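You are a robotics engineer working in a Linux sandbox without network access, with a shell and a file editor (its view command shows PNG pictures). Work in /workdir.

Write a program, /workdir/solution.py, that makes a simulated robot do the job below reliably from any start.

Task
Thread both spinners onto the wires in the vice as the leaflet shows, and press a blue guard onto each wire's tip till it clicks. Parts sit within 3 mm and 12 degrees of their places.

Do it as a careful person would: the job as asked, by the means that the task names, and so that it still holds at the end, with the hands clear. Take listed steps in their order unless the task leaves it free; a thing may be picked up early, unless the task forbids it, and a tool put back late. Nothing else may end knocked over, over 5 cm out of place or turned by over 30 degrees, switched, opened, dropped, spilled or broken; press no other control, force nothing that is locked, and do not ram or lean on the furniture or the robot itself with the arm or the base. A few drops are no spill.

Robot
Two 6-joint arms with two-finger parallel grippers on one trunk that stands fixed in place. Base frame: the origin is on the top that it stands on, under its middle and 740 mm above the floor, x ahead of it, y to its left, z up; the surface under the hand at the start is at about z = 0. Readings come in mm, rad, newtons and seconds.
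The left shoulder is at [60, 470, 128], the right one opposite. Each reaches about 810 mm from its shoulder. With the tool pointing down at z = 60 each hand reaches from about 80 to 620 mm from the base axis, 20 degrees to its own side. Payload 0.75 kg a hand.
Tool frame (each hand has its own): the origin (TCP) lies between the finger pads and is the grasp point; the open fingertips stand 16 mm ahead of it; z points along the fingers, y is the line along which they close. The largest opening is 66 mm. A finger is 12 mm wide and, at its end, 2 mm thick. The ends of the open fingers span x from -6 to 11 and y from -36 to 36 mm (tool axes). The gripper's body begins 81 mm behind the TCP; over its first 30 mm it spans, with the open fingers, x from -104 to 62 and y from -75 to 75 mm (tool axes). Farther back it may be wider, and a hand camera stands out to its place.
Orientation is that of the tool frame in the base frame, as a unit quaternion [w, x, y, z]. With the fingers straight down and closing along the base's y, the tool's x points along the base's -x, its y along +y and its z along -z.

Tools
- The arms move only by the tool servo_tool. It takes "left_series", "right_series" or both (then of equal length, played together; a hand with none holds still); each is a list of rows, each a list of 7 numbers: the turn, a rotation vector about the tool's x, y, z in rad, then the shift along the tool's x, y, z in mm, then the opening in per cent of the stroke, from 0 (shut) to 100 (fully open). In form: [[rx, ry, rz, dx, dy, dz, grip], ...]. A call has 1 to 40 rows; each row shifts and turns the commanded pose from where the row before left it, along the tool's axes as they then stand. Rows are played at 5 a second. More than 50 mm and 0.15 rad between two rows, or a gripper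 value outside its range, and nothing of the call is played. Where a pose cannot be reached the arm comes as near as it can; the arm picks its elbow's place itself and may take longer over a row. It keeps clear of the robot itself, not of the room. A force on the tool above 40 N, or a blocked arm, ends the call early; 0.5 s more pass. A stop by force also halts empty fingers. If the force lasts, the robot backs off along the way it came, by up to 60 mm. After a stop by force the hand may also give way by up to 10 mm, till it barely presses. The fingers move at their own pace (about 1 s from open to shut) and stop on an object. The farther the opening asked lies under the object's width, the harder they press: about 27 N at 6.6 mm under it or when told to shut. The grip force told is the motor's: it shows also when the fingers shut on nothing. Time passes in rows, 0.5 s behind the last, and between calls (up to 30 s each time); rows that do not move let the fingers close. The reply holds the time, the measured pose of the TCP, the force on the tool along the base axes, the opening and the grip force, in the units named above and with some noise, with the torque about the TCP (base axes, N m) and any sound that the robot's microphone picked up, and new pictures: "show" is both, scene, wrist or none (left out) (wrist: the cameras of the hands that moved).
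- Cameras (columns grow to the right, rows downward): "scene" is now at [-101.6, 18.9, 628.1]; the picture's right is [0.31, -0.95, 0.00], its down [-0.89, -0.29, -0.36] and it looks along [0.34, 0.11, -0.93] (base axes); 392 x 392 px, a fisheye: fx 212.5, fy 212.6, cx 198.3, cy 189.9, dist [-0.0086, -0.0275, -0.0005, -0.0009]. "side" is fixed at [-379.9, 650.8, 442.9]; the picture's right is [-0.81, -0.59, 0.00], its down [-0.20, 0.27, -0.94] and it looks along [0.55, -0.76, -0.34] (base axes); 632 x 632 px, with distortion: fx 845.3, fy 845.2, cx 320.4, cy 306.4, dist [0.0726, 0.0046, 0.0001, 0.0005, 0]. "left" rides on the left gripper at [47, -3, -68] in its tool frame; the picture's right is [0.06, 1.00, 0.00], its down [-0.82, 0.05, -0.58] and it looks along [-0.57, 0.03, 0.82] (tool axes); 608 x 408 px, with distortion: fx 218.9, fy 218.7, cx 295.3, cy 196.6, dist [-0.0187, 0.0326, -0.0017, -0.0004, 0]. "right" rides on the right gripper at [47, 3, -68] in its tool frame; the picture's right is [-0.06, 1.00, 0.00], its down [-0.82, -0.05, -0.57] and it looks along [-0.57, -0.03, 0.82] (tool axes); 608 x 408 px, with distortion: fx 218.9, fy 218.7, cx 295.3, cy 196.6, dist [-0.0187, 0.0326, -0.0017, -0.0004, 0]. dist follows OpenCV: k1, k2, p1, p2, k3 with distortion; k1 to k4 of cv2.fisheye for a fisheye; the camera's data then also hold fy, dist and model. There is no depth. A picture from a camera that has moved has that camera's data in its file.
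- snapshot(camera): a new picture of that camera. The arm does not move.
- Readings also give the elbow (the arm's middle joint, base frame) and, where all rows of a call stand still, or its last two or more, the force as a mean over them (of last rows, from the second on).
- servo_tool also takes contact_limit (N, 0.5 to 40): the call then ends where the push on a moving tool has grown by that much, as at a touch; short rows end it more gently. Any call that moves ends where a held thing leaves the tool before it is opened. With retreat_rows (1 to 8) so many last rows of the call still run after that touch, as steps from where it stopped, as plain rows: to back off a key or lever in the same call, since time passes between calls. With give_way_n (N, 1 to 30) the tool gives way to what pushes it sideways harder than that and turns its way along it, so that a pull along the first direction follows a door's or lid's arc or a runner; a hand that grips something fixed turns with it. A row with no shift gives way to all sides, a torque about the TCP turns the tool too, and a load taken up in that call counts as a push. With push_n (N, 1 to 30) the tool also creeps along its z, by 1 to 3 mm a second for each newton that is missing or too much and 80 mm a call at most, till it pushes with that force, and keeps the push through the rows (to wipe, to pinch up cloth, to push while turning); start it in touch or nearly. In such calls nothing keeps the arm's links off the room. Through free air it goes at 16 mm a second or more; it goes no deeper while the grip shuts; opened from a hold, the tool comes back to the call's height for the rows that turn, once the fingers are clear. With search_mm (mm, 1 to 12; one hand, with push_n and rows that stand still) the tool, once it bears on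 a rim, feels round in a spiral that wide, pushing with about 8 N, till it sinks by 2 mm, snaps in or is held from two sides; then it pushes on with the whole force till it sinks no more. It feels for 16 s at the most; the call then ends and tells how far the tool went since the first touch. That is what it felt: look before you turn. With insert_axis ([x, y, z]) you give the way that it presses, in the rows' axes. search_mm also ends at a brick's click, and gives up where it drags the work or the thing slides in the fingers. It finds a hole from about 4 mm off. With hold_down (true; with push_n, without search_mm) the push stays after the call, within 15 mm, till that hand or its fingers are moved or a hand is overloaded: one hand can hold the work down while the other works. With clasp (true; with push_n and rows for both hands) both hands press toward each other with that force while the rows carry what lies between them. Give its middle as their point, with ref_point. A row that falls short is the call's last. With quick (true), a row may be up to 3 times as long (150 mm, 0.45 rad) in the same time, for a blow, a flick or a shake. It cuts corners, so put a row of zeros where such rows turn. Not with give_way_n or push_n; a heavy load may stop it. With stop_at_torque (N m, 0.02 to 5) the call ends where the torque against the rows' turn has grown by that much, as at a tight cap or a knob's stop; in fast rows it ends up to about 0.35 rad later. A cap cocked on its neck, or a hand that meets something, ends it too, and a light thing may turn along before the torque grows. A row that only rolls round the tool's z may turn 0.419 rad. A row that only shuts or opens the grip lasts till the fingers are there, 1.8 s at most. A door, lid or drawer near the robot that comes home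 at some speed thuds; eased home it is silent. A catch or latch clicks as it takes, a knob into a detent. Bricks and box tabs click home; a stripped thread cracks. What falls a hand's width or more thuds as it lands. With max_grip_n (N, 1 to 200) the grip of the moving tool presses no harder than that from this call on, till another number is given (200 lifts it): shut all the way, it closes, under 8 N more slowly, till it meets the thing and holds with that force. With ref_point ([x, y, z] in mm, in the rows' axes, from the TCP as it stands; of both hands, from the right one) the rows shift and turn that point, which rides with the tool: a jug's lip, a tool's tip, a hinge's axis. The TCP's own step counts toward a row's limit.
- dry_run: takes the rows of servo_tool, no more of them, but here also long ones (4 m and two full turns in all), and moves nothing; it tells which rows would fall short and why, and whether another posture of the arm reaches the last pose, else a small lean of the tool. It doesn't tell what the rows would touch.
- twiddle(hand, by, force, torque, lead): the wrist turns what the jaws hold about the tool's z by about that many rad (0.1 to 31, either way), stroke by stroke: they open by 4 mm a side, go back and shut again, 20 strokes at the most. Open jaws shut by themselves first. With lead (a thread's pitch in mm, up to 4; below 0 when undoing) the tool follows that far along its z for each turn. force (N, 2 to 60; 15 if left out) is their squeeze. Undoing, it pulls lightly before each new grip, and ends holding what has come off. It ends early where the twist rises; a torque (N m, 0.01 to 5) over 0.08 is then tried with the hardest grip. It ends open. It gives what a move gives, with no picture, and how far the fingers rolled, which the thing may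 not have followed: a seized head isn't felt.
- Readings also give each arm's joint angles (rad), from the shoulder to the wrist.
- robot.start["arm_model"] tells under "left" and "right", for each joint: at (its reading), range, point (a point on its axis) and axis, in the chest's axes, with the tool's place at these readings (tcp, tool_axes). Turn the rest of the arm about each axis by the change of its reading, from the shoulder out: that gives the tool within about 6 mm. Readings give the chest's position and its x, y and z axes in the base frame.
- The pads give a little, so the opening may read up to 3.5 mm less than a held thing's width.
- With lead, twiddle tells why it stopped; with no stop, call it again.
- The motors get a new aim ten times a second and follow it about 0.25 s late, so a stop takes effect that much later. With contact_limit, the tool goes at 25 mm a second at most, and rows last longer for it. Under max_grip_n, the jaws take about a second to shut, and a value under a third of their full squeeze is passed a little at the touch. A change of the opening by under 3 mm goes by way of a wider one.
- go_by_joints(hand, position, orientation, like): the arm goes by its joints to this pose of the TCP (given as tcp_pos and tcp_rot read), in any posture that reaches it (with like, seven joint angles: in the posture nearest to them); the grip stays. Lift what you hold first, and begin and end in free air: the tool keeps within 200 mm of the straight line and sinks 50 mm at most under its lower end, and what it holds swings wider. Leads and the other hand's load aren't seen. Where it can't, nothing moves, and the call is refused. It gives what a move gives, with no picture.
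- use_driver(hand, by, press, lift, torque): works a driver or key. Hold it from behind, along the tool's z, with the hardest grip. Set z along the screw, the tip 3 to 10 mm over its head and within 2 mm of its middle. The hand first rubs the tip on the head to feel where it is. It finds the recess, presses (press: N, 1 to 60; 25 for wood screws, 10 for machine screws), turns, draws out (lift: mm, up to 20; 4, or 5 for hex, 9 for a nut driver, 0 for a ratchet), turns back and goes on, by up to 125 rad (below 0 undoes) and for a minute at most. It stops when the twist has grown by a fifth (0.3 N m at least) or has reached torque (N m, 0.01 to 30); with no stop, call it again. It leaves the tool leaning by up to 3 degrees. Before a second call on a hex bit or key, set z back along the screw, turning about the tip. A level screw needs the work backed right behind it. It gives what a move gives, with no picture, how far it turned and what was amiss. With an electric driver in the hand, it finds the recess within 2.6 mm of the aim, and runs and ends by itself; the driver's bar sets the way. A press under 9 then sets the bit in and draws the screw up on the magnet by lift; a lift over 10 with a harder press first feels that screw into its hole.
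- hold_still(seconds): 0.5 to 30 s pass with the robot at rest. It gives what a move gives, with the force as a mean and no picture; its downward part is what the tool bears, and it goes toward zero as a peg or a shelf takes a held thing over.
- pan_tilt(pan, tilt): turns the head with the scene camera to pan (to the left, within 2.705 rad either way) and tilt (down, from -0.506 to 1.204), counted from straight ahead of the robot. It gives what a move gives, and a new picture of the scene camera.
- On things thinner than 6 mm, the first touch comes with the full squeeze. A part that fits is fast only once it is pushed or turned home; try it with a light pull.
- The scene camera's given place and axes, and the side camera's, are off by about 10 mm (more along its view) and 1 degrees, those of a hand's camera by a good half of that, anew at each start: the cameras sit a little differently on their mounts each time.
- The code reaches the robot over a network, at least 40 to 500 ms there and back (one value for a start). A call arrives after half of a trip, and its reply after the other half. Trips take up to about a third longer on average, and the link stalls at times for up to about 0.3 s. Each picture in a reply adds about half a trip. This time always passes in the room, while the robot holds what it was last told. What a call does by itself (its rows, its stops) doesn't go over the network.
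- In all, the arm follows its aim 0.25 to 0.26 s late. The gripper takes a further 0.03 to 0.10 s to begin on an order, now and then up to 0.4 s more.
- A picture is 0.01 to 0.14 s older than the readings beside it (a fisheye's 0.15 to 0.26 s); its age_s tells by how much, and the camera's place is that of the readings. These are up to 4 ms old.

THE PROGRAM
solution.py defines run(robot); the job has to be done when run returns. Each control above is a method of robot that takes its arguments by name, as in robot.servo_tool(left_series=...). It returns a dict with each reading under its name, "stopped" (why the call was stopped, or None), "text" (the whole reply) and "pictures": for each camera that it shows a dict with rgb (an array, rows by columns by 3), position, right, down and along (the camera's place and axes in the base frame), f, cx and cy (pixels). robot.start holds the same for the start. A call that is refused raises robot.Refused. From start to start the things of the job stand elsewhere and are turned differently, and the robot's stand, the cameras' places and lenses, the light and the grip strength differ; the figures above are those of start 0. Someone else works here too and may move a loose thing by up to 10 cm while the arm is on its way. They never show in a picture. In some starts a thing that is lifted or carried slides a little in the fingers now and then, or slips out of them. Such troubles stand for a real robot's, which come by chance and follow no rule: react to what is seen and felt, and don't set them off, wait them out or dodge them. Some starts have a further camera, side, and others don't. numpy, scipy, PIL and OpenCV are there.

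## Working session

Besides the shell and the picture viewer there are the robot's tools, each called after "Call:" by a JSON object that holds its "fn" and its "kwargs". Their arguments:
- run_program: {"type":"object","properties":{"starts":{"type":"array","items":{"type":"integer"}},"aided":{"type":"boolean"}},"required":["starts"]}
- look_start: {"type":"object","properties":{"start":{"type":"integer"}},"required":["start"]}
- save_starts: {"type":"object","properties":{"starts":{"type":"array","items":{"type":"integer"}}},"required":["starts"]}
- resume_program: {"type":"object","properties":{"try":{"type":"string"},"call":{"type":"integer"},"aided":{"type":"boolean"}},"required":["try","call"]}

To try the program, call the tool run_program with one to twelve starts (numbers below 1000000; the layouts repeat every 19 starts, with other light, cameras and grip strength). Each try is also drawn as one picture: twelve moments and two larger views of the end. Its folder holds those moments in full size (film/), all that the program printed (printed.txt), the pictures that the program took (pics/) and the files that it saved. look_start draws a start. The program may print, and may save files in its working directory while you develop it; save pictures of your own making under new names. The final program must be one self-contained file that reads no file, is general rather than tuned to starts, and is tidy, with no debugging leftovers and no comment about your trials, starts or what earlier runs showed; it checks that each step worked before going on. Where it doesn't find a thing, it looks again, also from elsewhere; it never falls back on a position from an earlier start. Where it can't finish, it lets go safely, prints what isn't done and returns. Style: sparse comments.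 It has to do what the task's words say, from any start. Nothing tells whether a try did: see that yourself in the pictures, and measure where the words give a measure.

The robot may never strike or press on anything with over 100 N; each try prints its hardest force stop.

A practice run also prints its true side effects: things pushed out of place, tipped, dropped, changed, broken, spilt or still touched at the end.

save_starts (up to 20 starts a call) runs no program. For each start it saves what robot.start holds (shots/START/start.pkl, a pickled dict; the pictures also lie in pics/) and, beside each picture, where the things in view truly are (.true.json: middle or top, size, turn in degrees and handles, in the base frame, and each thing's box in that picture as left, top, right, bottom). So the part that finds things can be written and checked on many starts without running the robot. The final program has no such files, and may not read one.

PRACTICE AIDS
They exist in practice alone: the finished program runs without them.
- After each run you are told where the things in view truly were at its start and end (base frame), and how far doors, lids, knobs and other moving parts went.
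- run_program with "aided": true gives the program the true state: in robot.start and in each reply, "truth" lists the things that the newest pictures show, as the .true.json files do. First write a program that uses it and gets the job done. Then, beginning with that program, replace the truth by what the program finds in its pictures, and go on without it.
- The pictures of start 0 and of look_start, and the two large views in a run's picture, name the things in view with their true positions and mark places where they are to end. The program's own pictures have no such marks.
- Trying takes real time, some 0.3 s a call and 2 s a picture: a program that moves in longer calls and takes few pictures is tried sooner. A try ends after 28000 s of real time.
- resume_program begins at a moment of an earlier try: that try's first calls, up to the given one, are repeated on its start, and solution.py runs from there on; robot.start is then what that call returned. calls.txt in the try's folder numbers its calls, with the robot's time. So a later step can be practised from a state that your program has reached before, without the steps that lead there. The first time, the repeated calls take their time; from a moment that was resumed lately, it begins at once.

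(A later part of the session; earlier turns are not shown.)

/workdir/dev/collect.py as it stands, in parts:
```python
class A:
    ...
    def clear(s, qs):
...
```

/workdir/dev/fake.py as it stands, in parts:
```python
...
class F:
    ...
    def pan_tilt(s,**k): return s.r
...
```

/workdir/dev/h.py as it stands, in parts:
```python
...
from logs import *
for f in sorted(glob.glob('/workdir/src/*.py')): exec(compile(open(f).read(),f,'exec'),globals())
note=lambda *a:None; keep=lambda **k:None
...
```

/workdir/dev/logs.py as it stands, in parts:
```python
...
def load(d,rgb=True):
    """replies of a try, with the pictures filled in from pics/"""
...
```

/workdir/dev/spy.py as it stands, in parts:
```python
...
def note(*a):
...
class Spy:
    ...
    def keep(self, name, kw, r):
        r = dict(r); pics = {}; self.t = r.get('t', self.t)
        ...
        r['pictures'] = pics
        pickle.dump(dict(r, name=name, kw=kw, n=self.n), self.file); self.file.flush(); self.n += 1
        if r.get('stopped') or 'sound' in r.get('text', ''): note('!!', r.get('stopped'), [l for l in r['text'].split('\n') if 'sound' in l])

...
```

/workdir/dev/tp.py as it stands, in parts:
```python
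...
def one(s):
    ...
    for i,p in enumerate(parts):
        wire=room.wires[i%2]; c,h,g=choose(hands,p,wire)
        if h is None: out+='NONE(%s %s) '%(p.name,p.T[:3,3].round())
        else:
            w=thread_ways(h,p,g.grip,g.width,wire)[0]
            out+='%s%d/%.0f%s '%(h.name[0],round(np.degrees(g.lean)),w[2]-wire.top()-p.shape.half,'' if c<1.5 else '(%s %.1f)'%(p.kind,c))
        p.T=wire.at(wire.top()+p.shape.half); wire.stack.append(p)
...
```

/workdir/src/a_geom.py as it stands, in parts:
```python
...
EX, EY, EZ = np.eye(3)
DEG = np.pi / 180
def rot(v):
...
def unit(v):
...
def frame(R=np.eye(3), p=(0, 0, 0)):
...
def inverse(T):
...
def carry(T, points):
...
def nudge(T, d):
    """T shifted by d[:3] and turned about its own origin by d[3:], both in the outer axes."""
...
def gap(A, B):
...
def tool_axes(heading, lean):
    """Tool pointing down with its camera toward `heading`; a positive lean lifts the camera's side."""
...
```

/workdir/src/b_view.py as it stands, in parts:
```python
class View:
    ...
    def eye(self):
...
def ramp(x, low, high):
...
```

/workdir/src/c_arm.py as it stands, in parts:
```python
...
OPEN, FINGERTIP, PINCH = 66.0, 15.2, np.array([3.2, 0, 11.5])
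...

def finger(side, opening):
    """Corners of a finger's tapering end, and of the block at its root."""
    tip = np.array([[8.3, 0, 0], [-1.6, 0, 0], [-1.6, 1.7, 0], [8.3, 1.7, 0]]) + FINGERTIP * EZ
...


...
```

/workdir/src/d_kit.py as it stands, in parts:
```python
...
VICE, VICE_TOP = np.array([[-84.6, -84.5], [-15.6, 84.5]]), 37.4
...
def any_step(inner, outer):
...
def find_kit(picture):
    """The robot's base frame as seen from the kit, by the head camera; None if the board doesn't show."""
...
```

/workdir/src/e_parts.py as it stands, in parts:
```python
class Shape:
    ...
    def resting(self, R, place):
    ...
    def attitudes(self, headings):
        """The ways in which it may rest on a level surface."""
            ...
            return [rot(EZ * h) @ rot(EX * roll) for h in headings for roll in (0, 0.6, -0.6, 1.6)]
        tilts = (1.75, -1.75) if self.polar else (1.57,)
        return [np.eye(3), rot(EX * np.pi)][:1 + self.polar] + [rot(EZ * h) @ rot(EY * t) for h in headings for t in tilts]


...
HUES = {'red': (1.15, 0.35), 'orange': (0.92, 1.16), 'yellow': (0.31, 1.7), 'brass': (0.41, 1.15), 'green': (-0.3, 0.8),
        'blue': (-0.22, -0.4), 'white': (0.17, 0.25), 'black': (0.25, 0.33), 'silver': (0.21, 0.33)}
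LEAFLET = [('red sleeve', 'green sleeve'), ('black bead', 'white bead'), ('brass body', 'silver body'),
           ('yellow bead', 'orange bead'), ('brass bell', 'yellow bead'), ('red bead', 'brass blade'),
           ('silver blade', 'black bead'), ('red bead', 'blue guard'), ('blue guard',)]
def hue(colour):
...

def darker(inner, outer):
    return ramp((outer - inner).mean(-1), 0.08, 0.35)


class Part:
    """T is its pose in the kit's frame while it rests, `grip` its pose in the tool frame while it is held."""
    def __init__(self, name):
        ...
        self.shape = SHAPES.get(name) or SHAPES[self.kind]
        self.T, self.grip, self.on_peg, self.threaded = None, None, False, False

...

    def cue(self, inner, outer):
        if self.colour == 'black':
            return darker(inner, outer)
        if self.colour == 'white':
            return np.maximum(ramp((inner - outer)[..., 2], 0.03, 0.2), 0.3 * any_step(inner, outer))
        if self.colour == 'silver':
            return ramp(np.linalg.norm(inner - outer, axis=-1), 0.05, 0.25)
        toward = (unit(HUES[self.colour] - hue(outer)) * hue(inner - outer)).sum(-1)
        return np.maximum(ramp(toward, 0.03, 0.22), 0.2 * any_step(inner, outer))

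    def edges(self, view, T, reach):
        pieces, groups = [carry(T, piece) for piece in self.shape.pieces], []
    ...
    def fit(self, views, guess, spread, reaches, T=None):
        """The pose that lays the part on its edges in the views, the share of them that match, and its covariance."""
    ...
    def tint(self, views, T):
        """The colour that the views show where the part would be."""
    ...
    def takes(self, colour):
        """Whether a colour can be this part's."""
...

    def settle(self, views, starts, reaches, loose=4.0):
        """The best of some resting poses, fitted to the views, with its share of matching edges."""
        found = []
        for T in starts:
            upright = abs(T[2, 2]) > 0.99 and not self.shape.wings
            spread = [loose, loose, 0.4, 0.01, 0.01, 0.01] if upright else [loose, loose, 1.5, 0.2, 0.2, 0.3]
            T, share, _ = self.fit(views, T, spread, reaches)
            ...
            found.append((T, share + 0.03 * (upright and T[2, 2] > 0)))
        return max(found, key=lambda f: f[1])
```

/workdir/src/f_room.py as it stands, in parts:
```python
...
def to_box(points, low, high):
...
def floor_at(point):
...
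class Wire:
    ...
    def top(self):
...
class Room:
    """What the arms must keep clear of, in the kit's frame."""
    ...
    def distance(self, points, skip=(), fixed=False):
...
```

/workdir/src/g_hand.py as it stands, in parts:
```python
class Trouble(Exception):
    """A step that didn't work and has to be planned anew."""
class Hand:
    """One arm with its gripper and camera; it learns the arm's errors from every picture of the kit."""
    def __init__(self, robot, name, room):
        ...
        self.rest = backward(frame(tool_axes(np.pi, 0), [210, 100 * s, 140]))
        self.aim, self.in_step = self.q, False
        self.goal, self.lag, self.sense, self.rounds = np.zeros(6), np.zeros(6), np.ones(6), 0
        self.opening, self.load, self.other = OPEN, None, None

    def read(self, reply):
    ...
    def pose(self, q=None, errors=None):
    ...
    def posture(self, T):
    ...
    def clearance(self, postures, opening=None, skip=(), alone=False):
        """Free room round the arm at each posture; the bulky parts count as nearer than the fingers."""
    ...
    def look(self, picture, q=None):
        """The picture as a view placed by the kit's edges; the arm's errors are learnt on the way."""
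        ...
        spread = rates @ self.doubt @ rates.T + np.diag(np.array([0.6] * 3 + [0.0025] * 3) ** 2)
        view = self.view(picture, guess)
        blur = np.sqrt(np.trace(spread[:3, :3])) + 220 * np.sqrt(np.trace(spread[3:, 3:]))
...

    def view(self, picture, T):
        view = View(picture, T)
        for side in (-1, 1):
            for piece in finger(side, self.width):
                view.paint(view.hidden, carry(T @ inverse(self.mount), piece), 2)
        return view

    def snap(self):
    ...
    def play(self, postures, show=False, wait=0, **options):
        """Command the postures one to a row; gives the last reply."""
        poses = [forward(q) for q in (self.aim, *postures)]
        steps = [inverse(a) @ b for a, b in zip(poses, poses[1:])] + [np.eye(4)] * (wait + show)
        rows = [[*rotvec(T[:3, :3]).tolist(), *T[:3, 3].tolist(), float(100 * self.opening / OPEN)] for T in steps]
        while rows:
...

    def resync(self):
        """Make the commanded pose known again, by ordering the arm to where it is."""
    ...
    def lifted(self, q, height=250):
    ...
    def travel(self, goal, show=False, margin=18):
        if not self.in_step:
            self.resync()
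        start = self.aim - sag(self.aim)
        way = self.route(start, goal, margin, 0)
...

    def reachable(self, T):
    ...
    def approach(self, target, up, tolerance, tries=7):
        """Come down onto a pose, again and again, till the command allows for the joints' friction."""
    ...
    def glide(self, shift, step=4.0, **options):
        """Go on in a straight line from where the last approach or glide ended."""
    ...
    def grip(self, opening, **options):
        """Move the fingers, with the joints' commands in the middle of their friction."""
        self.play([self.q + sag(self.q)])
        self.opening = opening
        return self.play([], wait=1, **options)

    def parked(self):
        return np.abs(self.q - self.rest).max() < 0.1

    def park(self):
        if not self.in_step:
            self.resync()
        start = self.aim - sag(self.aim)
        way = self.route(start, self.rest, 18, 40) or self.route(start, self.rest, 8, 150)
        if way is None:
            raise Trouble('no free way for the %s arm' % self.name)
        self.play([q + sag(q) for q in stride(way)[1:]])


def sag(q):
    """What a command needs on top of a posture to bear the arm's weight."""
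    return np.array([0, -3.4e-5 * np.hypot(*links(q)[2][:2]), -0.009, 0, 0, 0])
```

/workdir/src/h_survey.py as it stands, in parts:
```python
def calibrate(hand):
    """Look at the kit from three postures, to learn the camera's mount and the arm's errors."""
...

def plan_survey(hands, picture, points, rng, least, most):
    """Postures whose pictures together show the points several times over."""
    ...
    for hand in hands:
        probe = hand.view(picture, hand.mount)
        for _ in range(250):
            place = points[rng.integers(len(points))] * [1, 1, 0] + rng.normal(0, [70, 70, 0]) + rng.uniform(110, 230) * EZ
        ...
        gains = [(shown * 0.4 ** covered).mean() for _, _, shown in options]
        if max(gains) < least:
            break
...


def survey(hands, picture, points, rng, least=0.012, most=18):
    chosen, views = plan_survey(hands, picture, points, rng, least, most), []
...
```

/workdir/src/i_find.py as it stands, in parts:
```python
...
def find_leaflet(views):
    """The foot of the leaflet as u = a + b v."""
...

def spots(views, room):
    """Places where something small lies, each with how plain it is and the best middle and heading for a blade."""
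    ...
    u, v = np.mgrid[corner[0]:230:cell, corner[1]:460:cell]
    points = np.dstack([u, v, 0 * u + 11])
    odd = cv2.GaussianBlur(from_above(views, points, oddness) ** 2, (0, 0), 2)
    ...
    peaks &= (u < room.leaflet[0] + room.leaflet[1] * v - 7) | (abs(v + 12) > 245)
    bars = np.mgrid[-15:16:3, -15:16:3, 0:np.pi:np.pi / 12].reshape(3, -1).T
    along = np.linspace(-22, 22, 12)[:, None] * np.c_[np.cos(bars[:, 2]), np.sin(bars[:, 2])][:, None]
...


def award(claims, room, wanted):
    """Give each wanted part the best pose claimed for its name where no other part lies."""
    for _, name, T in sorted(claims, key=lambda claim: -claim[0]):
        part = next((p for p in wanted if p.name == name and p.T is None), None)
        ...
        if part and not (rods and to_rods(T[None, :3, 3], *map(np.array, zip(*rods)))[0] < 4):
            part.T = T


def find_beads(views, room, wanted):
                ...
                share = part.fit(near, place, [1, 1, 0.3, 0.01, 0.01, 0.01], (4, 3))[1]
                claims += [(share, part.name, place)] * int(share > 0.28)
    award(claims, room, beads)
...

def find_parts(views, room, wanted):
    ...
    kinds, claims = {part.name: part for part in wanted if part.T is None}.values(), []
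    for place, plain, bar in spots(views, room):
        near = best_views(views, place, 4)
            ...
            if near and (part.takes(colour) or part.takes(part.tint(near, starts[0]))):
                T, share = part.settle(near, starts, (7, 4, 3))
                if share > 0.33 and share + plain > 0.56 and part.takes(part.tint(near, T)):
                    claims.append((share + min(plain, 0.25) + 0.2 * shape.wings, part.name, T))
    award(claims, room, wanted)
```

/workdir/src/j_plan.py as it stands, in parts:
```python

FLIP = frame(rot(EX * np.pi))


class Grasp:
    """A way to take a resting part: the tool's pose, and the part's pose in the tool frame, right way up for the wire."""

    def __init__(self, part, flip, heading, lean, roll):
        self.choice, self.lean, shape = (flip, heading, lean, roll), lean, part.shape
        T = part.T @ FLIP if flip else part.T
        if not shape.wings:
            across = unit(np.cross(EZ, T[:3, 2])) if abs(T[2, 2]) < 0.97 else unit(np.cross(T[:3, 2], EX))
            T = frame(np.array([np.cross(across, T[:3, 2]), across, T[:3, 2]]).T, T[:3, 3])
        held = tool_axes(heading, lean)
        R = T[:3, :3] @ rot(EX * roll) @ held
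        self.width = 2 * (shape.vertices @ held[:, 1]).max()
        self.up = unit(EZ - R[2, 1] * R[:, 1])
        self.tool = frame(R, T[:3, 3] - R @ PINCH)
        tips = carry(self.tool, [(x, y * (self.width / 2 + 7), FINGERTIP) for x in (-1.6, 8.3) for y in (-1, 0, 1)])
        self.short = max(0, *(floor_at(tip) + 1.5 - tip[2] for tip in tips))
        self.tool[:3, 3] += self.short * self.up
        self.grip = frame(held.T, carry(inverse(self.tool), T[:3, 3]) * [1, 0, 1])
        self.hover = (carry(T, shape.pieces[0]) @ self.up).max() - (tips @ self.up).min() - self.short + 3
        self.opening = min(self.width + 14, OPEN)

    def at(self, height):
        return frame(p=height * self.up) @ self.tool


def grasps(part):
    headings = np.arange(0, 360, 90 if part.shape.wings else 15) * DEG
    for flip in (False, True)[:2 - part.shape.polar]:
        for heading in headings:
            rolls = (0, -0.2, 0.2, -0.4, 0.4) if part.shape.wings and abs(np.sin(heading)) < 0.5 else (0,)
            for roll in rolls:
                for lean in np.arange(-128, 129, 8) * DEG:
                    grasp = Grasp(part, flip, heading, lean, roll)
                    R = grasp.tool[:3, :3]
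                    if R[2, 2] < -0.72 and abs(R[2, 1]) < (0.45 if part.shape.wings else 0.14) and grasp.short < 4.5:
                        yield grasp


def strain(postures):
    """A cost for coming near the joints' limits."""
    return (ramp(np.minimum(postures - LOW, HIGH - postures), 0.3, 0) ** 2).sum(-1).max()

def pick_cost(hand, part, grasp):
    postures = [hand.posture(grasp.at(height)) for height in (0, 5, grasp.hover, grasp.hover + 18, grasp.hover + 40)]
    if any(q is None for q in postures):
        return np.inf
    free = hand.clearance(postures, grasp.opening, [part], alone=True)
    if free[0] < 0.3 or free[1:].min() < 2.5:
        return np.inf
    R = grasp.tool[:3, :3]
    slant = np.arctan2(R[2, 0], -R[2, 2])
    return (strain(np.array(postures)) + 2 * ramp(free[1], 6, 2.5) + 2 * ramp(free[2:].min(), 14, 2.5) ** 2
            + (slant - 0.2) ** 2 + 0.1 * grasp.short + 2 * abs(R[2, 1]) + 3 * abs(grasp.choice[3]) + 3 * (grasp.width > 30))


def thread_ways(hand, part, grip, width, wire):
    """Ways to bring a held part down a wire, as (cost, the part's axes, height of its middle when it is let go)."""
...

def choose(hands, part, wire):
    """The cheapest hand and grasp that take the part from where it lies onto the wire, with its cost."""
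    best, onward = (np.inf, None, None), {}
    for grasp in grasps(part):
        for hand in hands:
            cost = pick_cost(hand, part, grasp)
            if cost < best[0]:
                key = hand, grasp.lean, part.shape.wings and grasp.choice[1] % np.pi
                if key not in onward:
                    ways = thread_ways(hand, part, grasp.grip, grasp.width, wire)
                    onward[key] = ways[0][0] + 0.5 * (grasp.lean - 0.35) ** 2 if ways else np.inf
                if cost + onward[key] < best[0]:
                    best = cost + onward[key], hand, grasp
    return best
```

View /workdir/v/a.png

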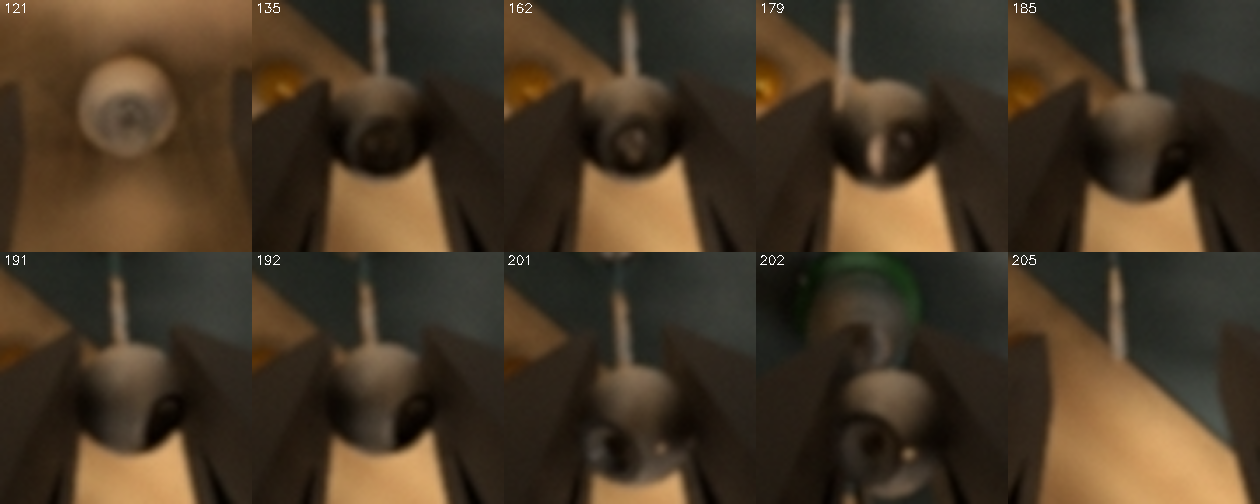

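```bash
cd /workdir; python3 - <<'E'
def sub(f,*pairs):
    p='/workdir/src/'+f; s=open(p).read()
    for a,b in pairs:
        assert a in s,(f,a); s=s.replace(a,b)
    open(p,'w').write(s)
sub('e_parts.py',
("""    def cue(self, inner, outer):
        if self.colour == 'black':
            return darker(inner, outer)
        if self.colour == 'white':
            return np.maximum(ramp((inner - outer)[..., 2], 0.03, 0.2), 0.3 * any_step(inner, outer))
        if self.colour == 'silver':
            return ramp(np.linalg.norm(inner - outer, axis=-1), 0.05, 0.25)
        toward = (unit(HUES[self.colour] - hue(outer)) * hue(inner - outer)).sum(-1)
        return np.maximum(ramp(toward, 0.03, 0.22), 0.2 * any_step(inner, outer))
""","""    def cue(self, inner, outer):
        step = ramp(np.linalg.norm(inner - outer, axis=-1), 0.05, 0.25)
        if self.colour == 'silver' or self.colour in ('white', 'black') and self.grip is not None:
            return step
        if self.colour == 'black':
            return ramp((outer - inner).mean(-1), 0.08, 0.35)
        if self.colour == 'white':
            return np.maximum(ramp((inner - outer)[..., 2], 0.03, 0.2), 0.3 * step)
        toward = (unit(HUES[self.colour] - hue(outer)) * hue(inner - outer)).sum(-1)
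        return np.maximum(ramp(toward, 0.03, 0.22), 0.2 * step)
"""),
("""def darker(inner, outer):
    return ramp((outer - inner).mean(-1), 0.08, 0.35)


""",""),
("self.T, self.grip, self.on_peg, self.threaded = None, None, False, False","self.T, self.grip, self.taken, self.on_peg = None, None, None, False\n        self.views, self.last_seen = [], np.zeros(3)"),
("        tilts = (1.75, -1.75) if self.polar else (1.57,)\n","        tilts = (1.75, -1.75) if self.polar else (1.57,) if self.half > self.radius else (0.8, 1.57, 2.35)\n"),
("""    def settle(self, views, starts, reaches, loose=4.0):
        \"\"\"The best of some resting poses, fitted to the views, with its share of matching edges.\"\"\"
""","""    def upright(self, T):
        return abs(T[2, 2]) > 0.99 and not self.shape.wings

    def rest(self, views, starts, reaches, loose=4.0):
        \"\"\"The best of some resting poses, fitted to the views, with its share of matching edges.\"\"\"
"""),
("upright = abs(T[2, 2]) > 0.99 and not self.shape.wings\n            spread","upright = self.upright(T)\n            spread"),
("        return max(found, key=lambda f: f[1])","        note('  rest', self.name, [(round(float(f[1]), 2), int(np.degrees(np.arccos(np.clip(f[0][2, 2], -1, 1))))) for f in sorted(found, key=lambda f: -f[1])[:4]]) if loose < 4 else 0\n        return max(found, key=lambda f: f[1])"),
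)
sub('i_find.py',
("def spots(views, room):","def spots(views, room, on_vice):"),
("points = np.dstack([u, v, 0 * u + 11])","points = np.dstack([u, v, 0 * u + (VICE_TOP + 7 if on_vice else 11)])"),
("    bars = np.mgrid","    peaks &= on_vice == (to_box(points[..., :2], *VICE) == 0)\n    bars = np.mgrid"),
("    for _, name, T in sorted(","    for _, name, T, views in sorted("),
("            part.T = T\n","            part.T, part.views, part.last_seen = T, views, T[:3, 3]\n"),
("[(share, part.name, place)]","[(share, part.name, place, near)]"),
("for place, plain, bar in spots(views, room):","for place, plain, bar in [*spots(views, room, False), *spots(views, room, True)]:"),
("part.settle(near","part.rest(near"),("part.name, T))","part.name, T, near))"),
)
sub('g_hand.py',
("self.aim, self.in_step = self.q, False\n                raise","self.aim, self.in_step = self.q + sag(self.q), False\n                raise"),
("self.aim, self.in_step = self.q, False\n        self.goal","self.aim, self.in_step = self.q + sag(self.q), False\n        self.goal"),
("""        \"\"\"Command the postures one to a row; gives the last reply.\"\"\"
""","""        \"\"\"Command the postures one to a row; gives the last reply.\"\"\"
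        if not self.in_step:
            self.resync()
"""),
("""        if not self.in_step:
            self.resync()
        start = self.aim""","        start = self.aim"),
("""        self.play([self.q + sag(self.q)])
        self.opening = opening
        return self.play([], wait=1, **options)
""","""        self.play([self.q + sag(self.q)])
        self.opening = opening
        self.play([], wait=1, **options)
        self.goal, self.lag = self.q, np.zeros(6)

    def rise(self, height):
        \"\"\"Go straight up from where the hand is, as far toward that height as the arm reaches.\"\"\"
        self.goal, self.lag = self.q, np.zeros(6)
        shift = self.pose(self.lifted(self.q, height))[2, 3] - self.pose()[2, 3]
        if shift > 2:
            self.glide(shift * EZ, 8)

    def vantage(self, point, slope, distance, seen_from=()):
        \"\"\"A posture near the present one from which the open hand's camera sees a point, `slope` off the vertical.\"\"\"
        options = []
        for azimuth in np.arange(0, 360, 20) * DEG:
            ray = rot(EZ * azimuth) @ rot(EY * slope) @ EZ
            again = sum(3 * ramp(unit(eye - point) @ ray, 0.6, 1) for eye in seen_from)
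            for turn, tilt in ((0, 0), (0, 0.35), (0.5, 0.2), (-0.5, 0.2), (np.pi, 0)):
                R = tool_axes(azimuth + turn, 0.85 + slope if turn == np.pi else 0.6 - slope + tilt)
                q = self.posture(frame(R, point + distance * ray - R @ self.mount[:3, 3]))
                if q is not None:
                    options.append((np.abs(q - self.q) @ [2, 2, 2, 1, 1, 0.5] + again + abs(turn) % np.pi + tilt, q, ray))
        for _, q, ray in sorted(options, key=lambda option: option[0]):
            sight_line = point + np.linspace(25, distance, 20)[:, None] * ray
            if self.clearance(q, OPEN, alone=True)[0] > 14 and self.room.distance(sight_line).min() > 4:
                return q
        return None
"""),
)
sub('j_plan.py',
("""    def __init__(self, part, flip, heading, lean, roll):
        self.choice, self.lean, shape = (flip, heading, lean, roll), lean, part.shape
        T = part.T @ FLIP if flip else part.T
        if not shape.wings:
            across = unit(np.cross(EZ, T[:3, 2])) if abs(T[2, 2]) < 0.97 else unit(np.cross(T[:3, 2], EX))
            T = frame(np.array([np.cross(across, T[:3, 2]), across, T[:3, 2]]).T, T[:3, 3])
        held = tool_axes(heading, lean)
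        R = T[:3, :3] @ rot(EX * roll) @ held
""","""    def __init__(self, part, held, R, margin):
        self.choice, T, shape = (held, inverse(part.T)[:3, :3] @ R, margin), part.T, part.shape
"""),
)
s=open('/workdir/src/j_plan.py').read()
a=s.index("class Grasp"); b=s.index("def strain"); c=s.index("def pick_cost"); d=s.index("def thread_ways"); e=s.index("def choose")
s=s[:a]+'''class Grasp:
    """A way to take a resting part. `axes` are the tool's in the part's frame, `held` the same once the fingers
    have squared it, with the part right way up for the wire."""

    def __init__(self, part, axes, held, gape):
        self.choice, T, shape = (axes, held, gape), part.T, part.shape
        R = T[:3, :3] @ axes
        self.width = np.ptp(shape.vertices @ held[:, 1] if abs(held[0, 1]) > 0.5 else shape.pieces[0] @ held[:, 1])
        self.opening = min(self.width + gape, OPEN)
        self.up = unit(EZ - R[2, 1] * R[:, 1])
        self.tool = frame(R, T[:3, 3] - R @ PINCH)
        tips = carry(self.tool, [(x, y * (self.opening + 3) / 2, FINGERTIP) for x in (-1.6, 8.3) for y in (-1, 0, 1)])
        self.short = max(0, *(floor_at(tip) + 1.5 - tip[2] for tip in tips))
        self.tool[:3, 3] += self.short * self.up
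        self.grip = frame(held.T, carry(inverse(self.tool), T[:3, 3]) * [1, 0, 1])
        self.hover = (carry(T, shape.pieces[0]) @ self.up).max() - (tips @ self.up).min() - self.short + 3
        self.threads = abs(held[2, 1]) < 0.5
        slant, lean = np.arctan2(R[2, 0], -R[2, 2]), np.arctan2(held[2, 0], -held[2, 2])
        squaring = np.arccos(min(abs(axes[:, 1] @ held[:, 1]), 1)) * shape.wings
        self.cost = ((slant - 0.2) ** 2 + 0.5 * (lean - 0.35) ** 2 * self.threads + 0.1 * self.short + 2 * abs(R[2, 1])
                     + 3 * squaring + 3 * (self.width > 30) + 0.3 * (14 - gape))

    def at(self, height):
        return frame(p=height * self.up) @ self.tool


def grasps(part):
    shape, R = part.shape, part.T[:3, :3]
    level = np.arctan2(R[2, 1], R[2, 0]) if not shape.wings and abs(R[2, 2]) < 0.99 else 0
    choices = []
    for heading in level + np.arange(0, 360, 90 if shape.wings else 15) * DEG:
        for lean in np.arange(-128, 129, 8) * DEG:
            held = tool_axes(heading, lean)
            by_hub = shape.wings and abs(held[1, 1]) > 0.5
            for held in [held, rot(EX * np.pi / 2) @ held][:1 + by_hub]:
                for flip in (0, np.pi)[:2 - shape.polar]:
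                    for roll in (0, -0.2, 0.2, -0.4, 0.4)[:5 if by_hub else 1]:
                        axes = rot((EX if shape.wings else rot(EZ * level)[:, 1]) * (flip + roll)) @ held
                        if R[2] @ axes[:, 2] < -0.72 and abs(R[2] @ axes[:, 1]) < (0.45 if shape.wings else 0.14):
                            choices.append((axes, held))
    found = [Grasp(part, axes, held, gape) for axes, held in choices for gape in (14, 8)]
    return sorted((grasp for grasp in found if grasp.short < 4.5), key=lambda grasp: grasp.cost)


'''+s[b:c]+'''def pick_cost(hand, part, grasp):
    postures = []
    for height in (0, 5, grasp.hover, grasp.hover + 18, grasp.hover + 40):
        postures.append(hand.posture(grasp.at(height)))
        if postures[-1] is None:
            return np.inf
    free = hand.clearance(postures, grasp.opening, [part], alone=True)
    if free[0] < 0.3 or free[1:].min() < 2:
        return np.inf
    return grasp.cost + strain(np.array(postures)) + 2 * ramp(free[1], 6, 2) + 2 * ramp(free[2:].min(), 14, 2) ** 2


'''+s[d:e]+'''def choose(hands, part, wire):
    """The cheapest hand and grasp that take the part from where it lies onto the wire (with no wire: anywhere)."""
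    best, onward = (np.inf, None, None), {}
    for grasp in grasps(part):
        for hand in hands:
            key = hand, tuple(np.round(grasp.choice[1][2], 2)), grasp.width > 30
            if grasp.cost + onward.get(key, 0) >= best[0] or wire and not grasp.threads:
                continue
            cost = pick_cost(hand, part, grasp)
            if wire and cost < best[0] and key not in onward:
                ways = thread_ways(hand, part, grasp.grip, grasp.width, wire)
                onward[key] = ways[0][0] if ways else np.inf
            if cost + onward.get(key, 0) < best[0]:
                best = cost + onward.get(key, 0), hand, grasp
    return best[1:]
'''
s=s.replace("FLIP = frame(rot(EX * np.pi))\n\n\n","")
open('/workdir/src/j_plan.py','w').write(s)
E
cat > src/k_job.py <<'E'


def turned(R, spread):
    """Covariance of a pose whose spreads are given along the axes R."""
    both = np.kron(np.eye(2), R)
    return both @ np.diag(np.square(spread)) @ both.T


def across(vector, up=EZ):
    return np.linalg.norm(vector - (vector @ up) * up)


class Job:
    def __init__(self, robot):
        self.robot, self.rng = robot, np.random.default_rng(0)
        self.steps = [[Part(name) for name in step] for step in LEAFLET]
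        self.parts = [part for step in self.steps for part in step]
        self.room, self.hands = None, []

    def prepare(self):
        """Find the kit, calibrate both hands on it and take stock of the parts."""
        for pan, tilt in ((0, 1.15), (-0.3, 1.0), (0.3, 1.0), (0, 0.85)):
            base = find_kit(self.robot.pan_tilt(pan=pan, tilt=tilt)['pictures']['scene'])
            if base is not None:
                break
        else:
            raise Trouble('the board with the vice is not in sight')
        self.room = Room(base, self.parts)
        self.hands = [Hand(self.robot, name, self.room) for name in ('right', 'left')]
        self.hands[0].other, self.hands[1].other = self.hands[::-1]
        for hand in self.hands:
            hand.park()
        for hand in self.hands:
            calibrate(hand)
        bases = [nudge(hand.root, hand.errors[:6]) @ frame(p=-hand.shoulder) for hand in self.hands]
        self.room.base = nudge(bases[0], gap(bases[1], bases[0]) / 2)
        views = self.look_over(np.array([20, 0, 0]), [200, 385], 18)
        leaflet = find_leaflet(views)
        if leaflet is not None:
            self.room.leaflet = leaflet - [2, 0]
        self.identify(views)

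    def look_over(self, middle, extent, most):
        u, v = np.mgrid[-1:1:17j, -1:1:33j].reshape(2, -1)
        points = np.array([[*p, floor_at(p) + 8] for p in middle[:2] + np.c_[u, v] * extent])
        points = points[(points[:, 0] > -250) & (points[:, 0] < 225) & (abs(points[:, 1]) < 450)]
        for hand in self.hands:
            hand.opening = OPEN
        return survey(self.hands, points, self.rng, most)

    def identify(self, views):
        find_parts(views, self.room, [part for part in self.parts if part.T is None])
        note('found', [(p.name, None if p.T is None else p.T[:3, 3].round()) for p in self.parts if p.T is None or p.views[0] in views])

    def search(self, part):
        """Look for a part where it was last, then farther afield."""
        for middle, extent, most in ((part.last_seen, [120, 120], 6), (np.zeros(3), [230, 440], 22)):
            self.identify(self.look_over(middle, extent, most))
            if part.T is not None:
                return
        raise Trouble('the %s is nowhere to be seen' % part.name)

    def lose(self, part, reason):
        part.T, part.grip, part.on_peg = None, None, False
        raise Trouble('the %s %s' % (part.name, reason))

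    def recheck(self, part, view, loose):
        """The place of a resting part as this picture has it."""
        T, share, _ = part.fit([view], part.T, [loose, loose, 0.3, 0.01, 0.01, 0.02], (10, 6, 4, 3))
        note('recheck', part.name, share, gap(T, part.T), int(view.matched))
        if share < 0.28:
            self.lose(part, 'is no longer where it was')
        return T

    def inspect(self, hand, part, view):
        """Make sure how a loose part rests, from close pictures."""
        shape, before, views = part.shape, part.T, [view]
        for _ in range(0 if part.upright(before) and part.kind != 'bead' else 2):
            q = hand.vantage(before[:3, 3], 0.6, 150, [v.eye for v in views])
            if q is not None:
                hand.opening = OPEN
                views.append(hand.travel(q, show=True))
        self.recheck(part, views[-1], 2)
        headings = [np.arctan2(before[1, 0], before[0, 0])] if shape.wings else np.arange(6) * np.pi / 6
        starts = [before] + [shape.resting(R, before[:3, 3]) for R in shape.attitudes(headings)]
        part.T, share = part.rest((views + part.views)[:4], starts, (8, 4, 3, 3), 2)
        part.views, part.inspected = views + part.views, True
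        note('inspect', part.name, share, gap(part.T, before))

    def pick(self, part, wire):
        """Take the part in the way that suits the wire; gives the hand that holds it."""
        for _ in range(2):
            hand, grasp = choose(self.hands, part, wire)
            if hand is None:
                raise Trouble('the %s cannot be taken as it lies' % part.name)
            note('PICK', part.name, hand.name, 'lean', np.degrees(np.arctan2(grasp.choice[1][2, 0], -grasp.choice[1][2, 2])), 'cost', grasp.cost, grasp.opening, grasp.short)
            if not hand.other.parked():
                hand.other.park()
            hand.opening = grasp.opening
            view = hand.travel(hand.reachable(grasp.at(grasp.hover + 40)), show=True)
            before, seen = part.T, self.recheck(part, view, 2)
            if part.on_peg or part.inspected:
                break
            self.inspect(hand, part, view)
            if part.upright(before) and part.upright(part.T) and before[2, 2] * part.T[2, 2] > 0 and hand.opening < OPEN:
                part.T = before
                break
        for _ in range(3):
            part.T = seen
            grasp = Grasp(part, *grasp.choice)
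            hand.approach(view.slack @ grasp.at(grasp.hover), grasp.up, min(1.2, (grasp.opening - grasp.width) / 9))
            view = hand.snap()
            seen = self.recheck(part, view, 1.5)
            miss = (seen - part.T + grasp.tool - view.tool)[:3, 3]
            if across(miss, grasp.up) < 1.8:
                break
        hand.glide((miss @ grasp.up) * grasp.up, wait=1)
        note('down', miss, gap(inverse(view.slack) @ hand.pose(), grasp.tool))
        hand.grip(0)
        note('shut', hand.width, grasp.width, gap(inverse(view.slack) @ hand.pose(), grasp.tool))
        if not -4 < hand.width - grasp.width < 2:
            hand.grip(grasp.opening)
            self.lose(part, 'was not caught by the fingers')
        middle = carry(inverse(hand.pose()) @ view.slack, seen[:3, 3])
        part.grip = part.taken = frame(grasp.grip[:3, :3], middle * [1, 0, 1])
        part.T, part.on_peg, part.inspected, hand.load = None, False, False, part
        hand.glide(grasp.up * 14, 3)
        hand.glide(grasp.up * (grasp.hover + 16), 10)
        return hand

    def measure(self, part, view):
        """The held part's pose in the kit's frame, from the holder's picture."""
        view.hidden[:] = 0
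        axes, expected = view.tool[:3, :3], view.tool @ part.taken
        T, share, _ = part.fit([view], expected, turned(axes, [0.6, 0.3, 0.6, 0.02, 0.04, 0.02]), (4, 4, 3))
        note('held', part.name, share, gap(inverse(view.tool) @ T, part.taken), int(view.matched))
        slid = []
        for shift in (0 * EZ, -3 * EZ, -6 * EZ, 3 * axes[:, 0], -3 * axes[:, 0]):
            slid.append(part.fit([view], expected, turned(axes, [3, 0.4, 3, 0.03, 0.2, 0.03]), (8, 4, 4, 3), frame(p=shift) @ expected))
        moved, better, _ = max(slid, key=lambda found: found[1])
        note('  wide', better, gap(inverse(view.tool) @ moved, part.taken))
        if better > share + 0.1:
            T, part.taken = moved, inverse(view.tool) @ moved
            note('SLID')
        part.grip = inverse(view.tool) @ T
        return T

    def sink(self, hand, part, distance, step):
        reply = hand.glide(-distance * EZ, step, show=True)
        note('  force', reply[hand.name + '_wrist_force'])
        return self.measure(part, hand.look(reply['pictures'][hand.name]))

    def enter(self, hand, part, wire):
        """Bring the held part's hole over the tip and a little way onto the wire; gives its pose and how low it may go."""
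        half, tip = part.shape.half, wire.tip[2]
        ways = thread_ways(hand, part, part.grip, hand.width, wire)
        if not ways:
            raise Trouble('the %s cannot reach the wire as it is held' % part.name)
        _, R, low = ways[0]
        view = hand.travel(hand.reachable(wire.at(tip + half + 35, R) @ inverse(part.grip)), show=True)
        self.measure(part, view)
        for _ in range(5):
            hand.approach(view.slack @ wire.at(tip + half + 5, R) @ inverse(part.grip), EZ, 0.6)
            view = hand.snap()
            miss = carry(self.measure(part, view), -half * EZ) - wire.tip
            note('over tip', miss)
            if across(miss) < 0.9:
                break
        T = self.sink(hand, part, miss[2] + 6, 2)
        miss = carry(T, -half * EZ) - wire.tip
        note('entered', miss)
        if miss[2] > -2 and across(miss) < 2:
            T = self.sink(hand, part, 4, 2)
            miss = carry(T, -half * EZ) - wire.tip
            note('entered again', miss)
        if miss[2] > -2 or across(miss) > 2.5:
            raise Trouble('the %s missed the wire' % part.name)
        return T, low

    def press(self, hand, part, wire):
        for _ in range(14):
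            reply = hand.glide(-3 * EZ, 1.5)
            note('PRESS', hand.pose(hand.goal)[:3, 3] - hand.pose()[:3, 3], carry(hand.pose(), part.grip[:3, 3]) - wire.tip, reply[hand.name + '_wrist_force'], hand.width)
            if 'click' in reply['text']:
                return
            if reply[hand.name + '_wrist_force'][2] > 30:
                break
        note('NO CLICK')

    def thread(self, hand, part, wire):
        T, low = self.enter(hand, part, wire)
        if part.kind == 'guard':
            self.press(hand, part, wire)
        else:
            for _ in range(2):
                if T[2, 3] - low > 2.5:
                    T = self.sink(hand, part, T[2, 3] - low, 5)
                    note('low', T[:3, 3] - wire.at(low)[:3, 3])
            if across(T[:3, 3] - wire.tip) > 3:
                raise Trouble('the %s is beside the wire' % part.name)
        hand.grip(min(hand.width + 14, OPEN))
        hand.load, part.grip, part.last_seen = None, None, wire.tip
        part.T = wire.at(wire.tip[2] - 4 if part.kind == 'guard' else wire.top() + part.shape.half, rot(EZ * np.arctan2(T[1, 0], T[0, 0])))
        hand.rise(wire.tip[2] + 45)
        self.confirm(hand, part, wire)
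        wire.stack.append(part)

    def confirm(self, hand, part, wire):
        q = hand.vantage(part.T[:3, 3], 0.7, 165)
        if q is not None:
            hand.opening = OPEN
            view = hand.travel(q, show=True)
            T, share, _ = part.fit([view], part.T, [0.7, 0.7, 3, 0.05, 0.05, 0.2], (8, 4, 3))
            note('on wire', part.name, share, T[:3, 3] - wire.tip, gap(T, part.T), np.degrees(np.arctan2(T[1, 0], T[0, 0])), part.takes(part.tint([view], T)))

    def set_down(self, hand, part):
        """Lay the held part on a free patch, upright if the grip allows it."""
        shape, options = part.shape, []
        held = (hand.pose() @ part.grip)[:3, :3]
        for u, v in np.mgrid[-140:150:18, -280:281:20].reshape(2, -1).T:
            patch = np.array([[u + a, v + b, 0.0] for a in (-30, 0, 30) for b in (-30, 0, 30)])
            if len({floor_at(p) for p in patch}) == 1 and floor_at(patch[4]) < VICE_TOP:
                room = self.room.distance(patch + (floor_at(patch[4]) + 12) * EZ).min()
                options.append((np.hypot(u - 55, v) / 200 + ramp(room, 12, 0) * 3 + self.rng.uniform(0, 0.3), patch[4]))
        for _, place in sorted(options, key=lambda option: option[0])[:12]:
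            for R in ([np.eye(3)] if part.grip[2, 2] < -0.75 else []) + [part.lay]:
                for yaw in self.rng.permutation(12) * np.pi / 6:
                    T = shape.resting(rot(EZ * yaw) @ R, place)
                    tools = [frame(p=height * EZ) @ T @ inverse(part.grip) for height in (1.5, 14, 32, 50)]
                    postures = [hand.posture(tool) for tool in tools]
                    if all(q is not None for q in postures) and np.all(
                            hand.clearance(postures, hand.width + 12, alone=True) > [0, 8, 10, 12]):
                        view = hand.travel(postures[3], show=True)
                        hand.approach(view.slack @ tools[1], EZ, 2)
                        hand.glide(-13 * EZ, 3, wait=1)
                        hand.grip(min(hand.width + 12, OPEN))
                        hand.load, part.grip, part.T, part.views, part.last_seen = None, None, T, [], T[:3, 3]
                        return hand.rise(70)
        raise Trouble('there is no free place for the %s' % part.name)

    def recover(self):
        """After a trouble: note what has left the fingers, and lift the hands clear."""
        for hand in self.hands:
            place = hand.pose()[:3, 3]
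            if not hand.in_step:
                hand.play([], wait=3)
            if hand.load and hand.width < 3:
                hand.load.grip, hand.load.last_seen, hand.load = None, place, None
                hand.grip(30)
            near_wire = min(across(place - wire.tip) for wire in self.room.wires) < 40
            hand.rise(245 if near_wire else 75)

    def fit_on(self, part, wire):
        misses = 0
        for _ in range(10):
            try:
                hand = next((hand for hand in self.hands if hand.load is part), None)
                if hand and misses >= 2:
                    misses = 0
                    self.set_down(hand, part)
                    continue
                if hand is None:
                    if part.T is None:
                        self.search(part)
                    if choose(self.hands, part, wire)[0] is None:
                        part.lay = part.T[:3, :3]
                        self.set_down(self.pick(part, None), part)
                        continue
                    part.lay = part.T[:3, :3]
                    hand, misses = self.pick(part, wire), 0
                misses += 1
                return self.thread(hand, part, wire)
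            except Trouble as trouble:
                print('Trying again:', trouble)
                note('TROUBLE', trouble)
                self.recover()
        raise Trouble('the %s could not be put on the %s wire' % (part.name, wire.name))

    def work(self):
        self.prepare()
        for step in self.steps:
            for part, wire in zip(step, self.room.wires):
                self.fit_on(part, wire)
        for hand in self.hands:
            hand.park()
E
python3 - <<'E'
def sub(f,*pairs):
    p='/workdir/src/'+f; s=open(p).read()
    for a,b in pairs:
        assert a in s,(f,a); s=s.replace(a,b)
    open(p,'w').write(s)
sub('e_parts.py',("self.views, self.last_seen = [], np.zeros(3)","self.views, self.last_seen, self.inspected, self.lay = [], np.zeros(3), False, np.eye(3)"))
sub('i_find.py',("part.T, part.views, part.last_seen = T, views, T[:3, 3]","part.T, part.views, part.last_seen, part.inspected = T, views, T[:3, 3], False"))
sub('h_survey.py',("def plan_survey(hands, picture, points, rng, least, most):","def plan_survey(hands, points, rng, most):"),
("        probe = hand.view(picture, hand.mount)\n","        probe = hand.view(hand.robot.start['pictures'][hand.name], hand.mount, OPEN)\n"),
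("< least:","< 0.012:"),("def survey(hands, picture, points, rng, least=0.012, most=18):","def survey(hands, points, rng, most):"),("plan_survey(hands, picture, points, rng, least, most)","plan_survey(hands, points, rng, most)"))
sub('g_hand.py',("def view(self, picture, T):","def view(self, picture, T, opening):"),("finger(side, self.width):\n                view.paint","finger(side, opening):\n                view.paint"),("self.view(picture, guess)","self.view(picture, guess, self.width)"))
E
sed -i "s/'sound' in r.get('text', '')/'heard' in r.get('text', '')/; s/if 'sound' in l/if 'heard' in l/" dev/spy.py
sed -i 's/c,h,g=choose(hands,p,wire)/h,g=choose(hands,p,wire); c=pick_cost(h,p,g) if h else 0/; s/round(np.degrees(g.lean))/round(np.degrees(np.arctan2(g.choice[1][2,0],-g.choice[1][2,2])))/' dev/tp.py
sed -i "s/if h is None: out+='NONE(%s %s) '%(p.name,p.T\[:3,3\].round())/if h is None: out+='NONE(%s %s any:%s) '%(p.name,p.T[:3,3].round(),choose(hands,p,None)[0] is not None)/" dev/tp.py
export OMP_NUM_THREADS=1 OPENBLAS_NUM_THREADS=1; timeout 550 python3 -m dev.tp
```

```text
0: l16/31 r24/18 l16/20 r16/4 r16/4 r16/4 l16/4 l24/4 r16/4 r8/4 l16/4 NONE(brass blade [ 114. -140.    6.] any:True) r0/1 l24/4 l16/4 l24/4 l8/5 11s
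1: r16/31 r24/18 l16/20 r16/4 r16/4 r16/4 l16/4 l24/4 r16/4 r8/4 l16/4 r8/1 r0/1 l24/4 l16/4 r16/4 l16/5 11s
2: r16/31 r-8/25 l16/20 r16/4 r16/4 r16/4 l16/4 l24/4 r16/4 r16/4 l16/4 r8/1 r0/1 l24/4 l16/4 r16/4 l16/5 10s
3: l16/31 r24/18 l16/20 r16/4 r16/4 r16/4 l16/4 l24/4 l96/15(bell 5.5) r16/4 l16/4 r8/1 r0/1 l24/4 l16/4 r16/4 r16/5 11s
4: r16/31 r24/18 l16/20 r16/4 r16/4 r16/4 l16/4 l24/4 r16/4 r16/4 l16/4 r72/1(blade 3.6) r0/1 l24/4 l16/4 r16/4 r16/5 11s
5: r16/31 r24/18 l16/20 r16/4 r16/4 r16/4 l16/4 r32/4 r16/4 r24/4 l16/4 r16/1 r-8/1 l24/4 l16/4 r24/4 l16/5 10s
6: r64/4 r24/18 l16/20 r16/4 r16/4 r16/4 l16/4 l24/4 r16/4 r8/4 l16/4 r8/1 r0/1 l24/4 l16/4 r16/4 r16/5 11s
8: r64/4 r24/18 l16/20 r16/4 r72/4 r16/4 l16/4 l24/4 r8/4 r8/4 l16/4 r8/1 l0/1 l24/4 l16/4 r16/4 l16/5 12s
9: r64/4 r24/18 l16/20 r24/10 r16/4 r16/4 l16/4 r40/4 r16/4 r16/4 l16/4 r8/1 r16/1 l32/4 l16/4 r16/4 l56/5(guard 1.6) 10s
12: r16/31 r24/18 l16/20 r16/4 r16/4 l72/4 l16/4 l24/4 r16/4 r16/4 l16/4 r8/1 r0/1 r24/4 l16/4 r16/4 r16/5 10s
13: r16/31 r24/18 l16/20 r24/10 l16/4 r16/4 l16/4 r40/4 r-88/4(bell 1.8) r32/4 l16/4 r8/1 r8/1 l32/4 l16/4 l32/4 l88/5 10s
14: r16/31 r24/18 l16/20 r16/4 r16/4 r16/4 l16/4 l24/4 r80/4 r8/4 l16/4 r8/1 l-16/1 l24/4 l16/4 r16/4 r16/5 11s
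16: r16/31 r24/18 l16/20 r16/4 r16/4 r16/4 l16/4 l24/4 r16/4 r16/4 l16/4 r8/1(blade 2.6) r0/1 l24/4 l16/4 r16/4 l24/5 11s
18: r16/31 r24/18 l16/20 r16/4 r16/4 r16/4 l16/4 l24/4 r24/4 r16/4 l16/4 r80/1(blade 7.3) r0/1 l24/4 l16/4 r16/4 r0/5 10s
```

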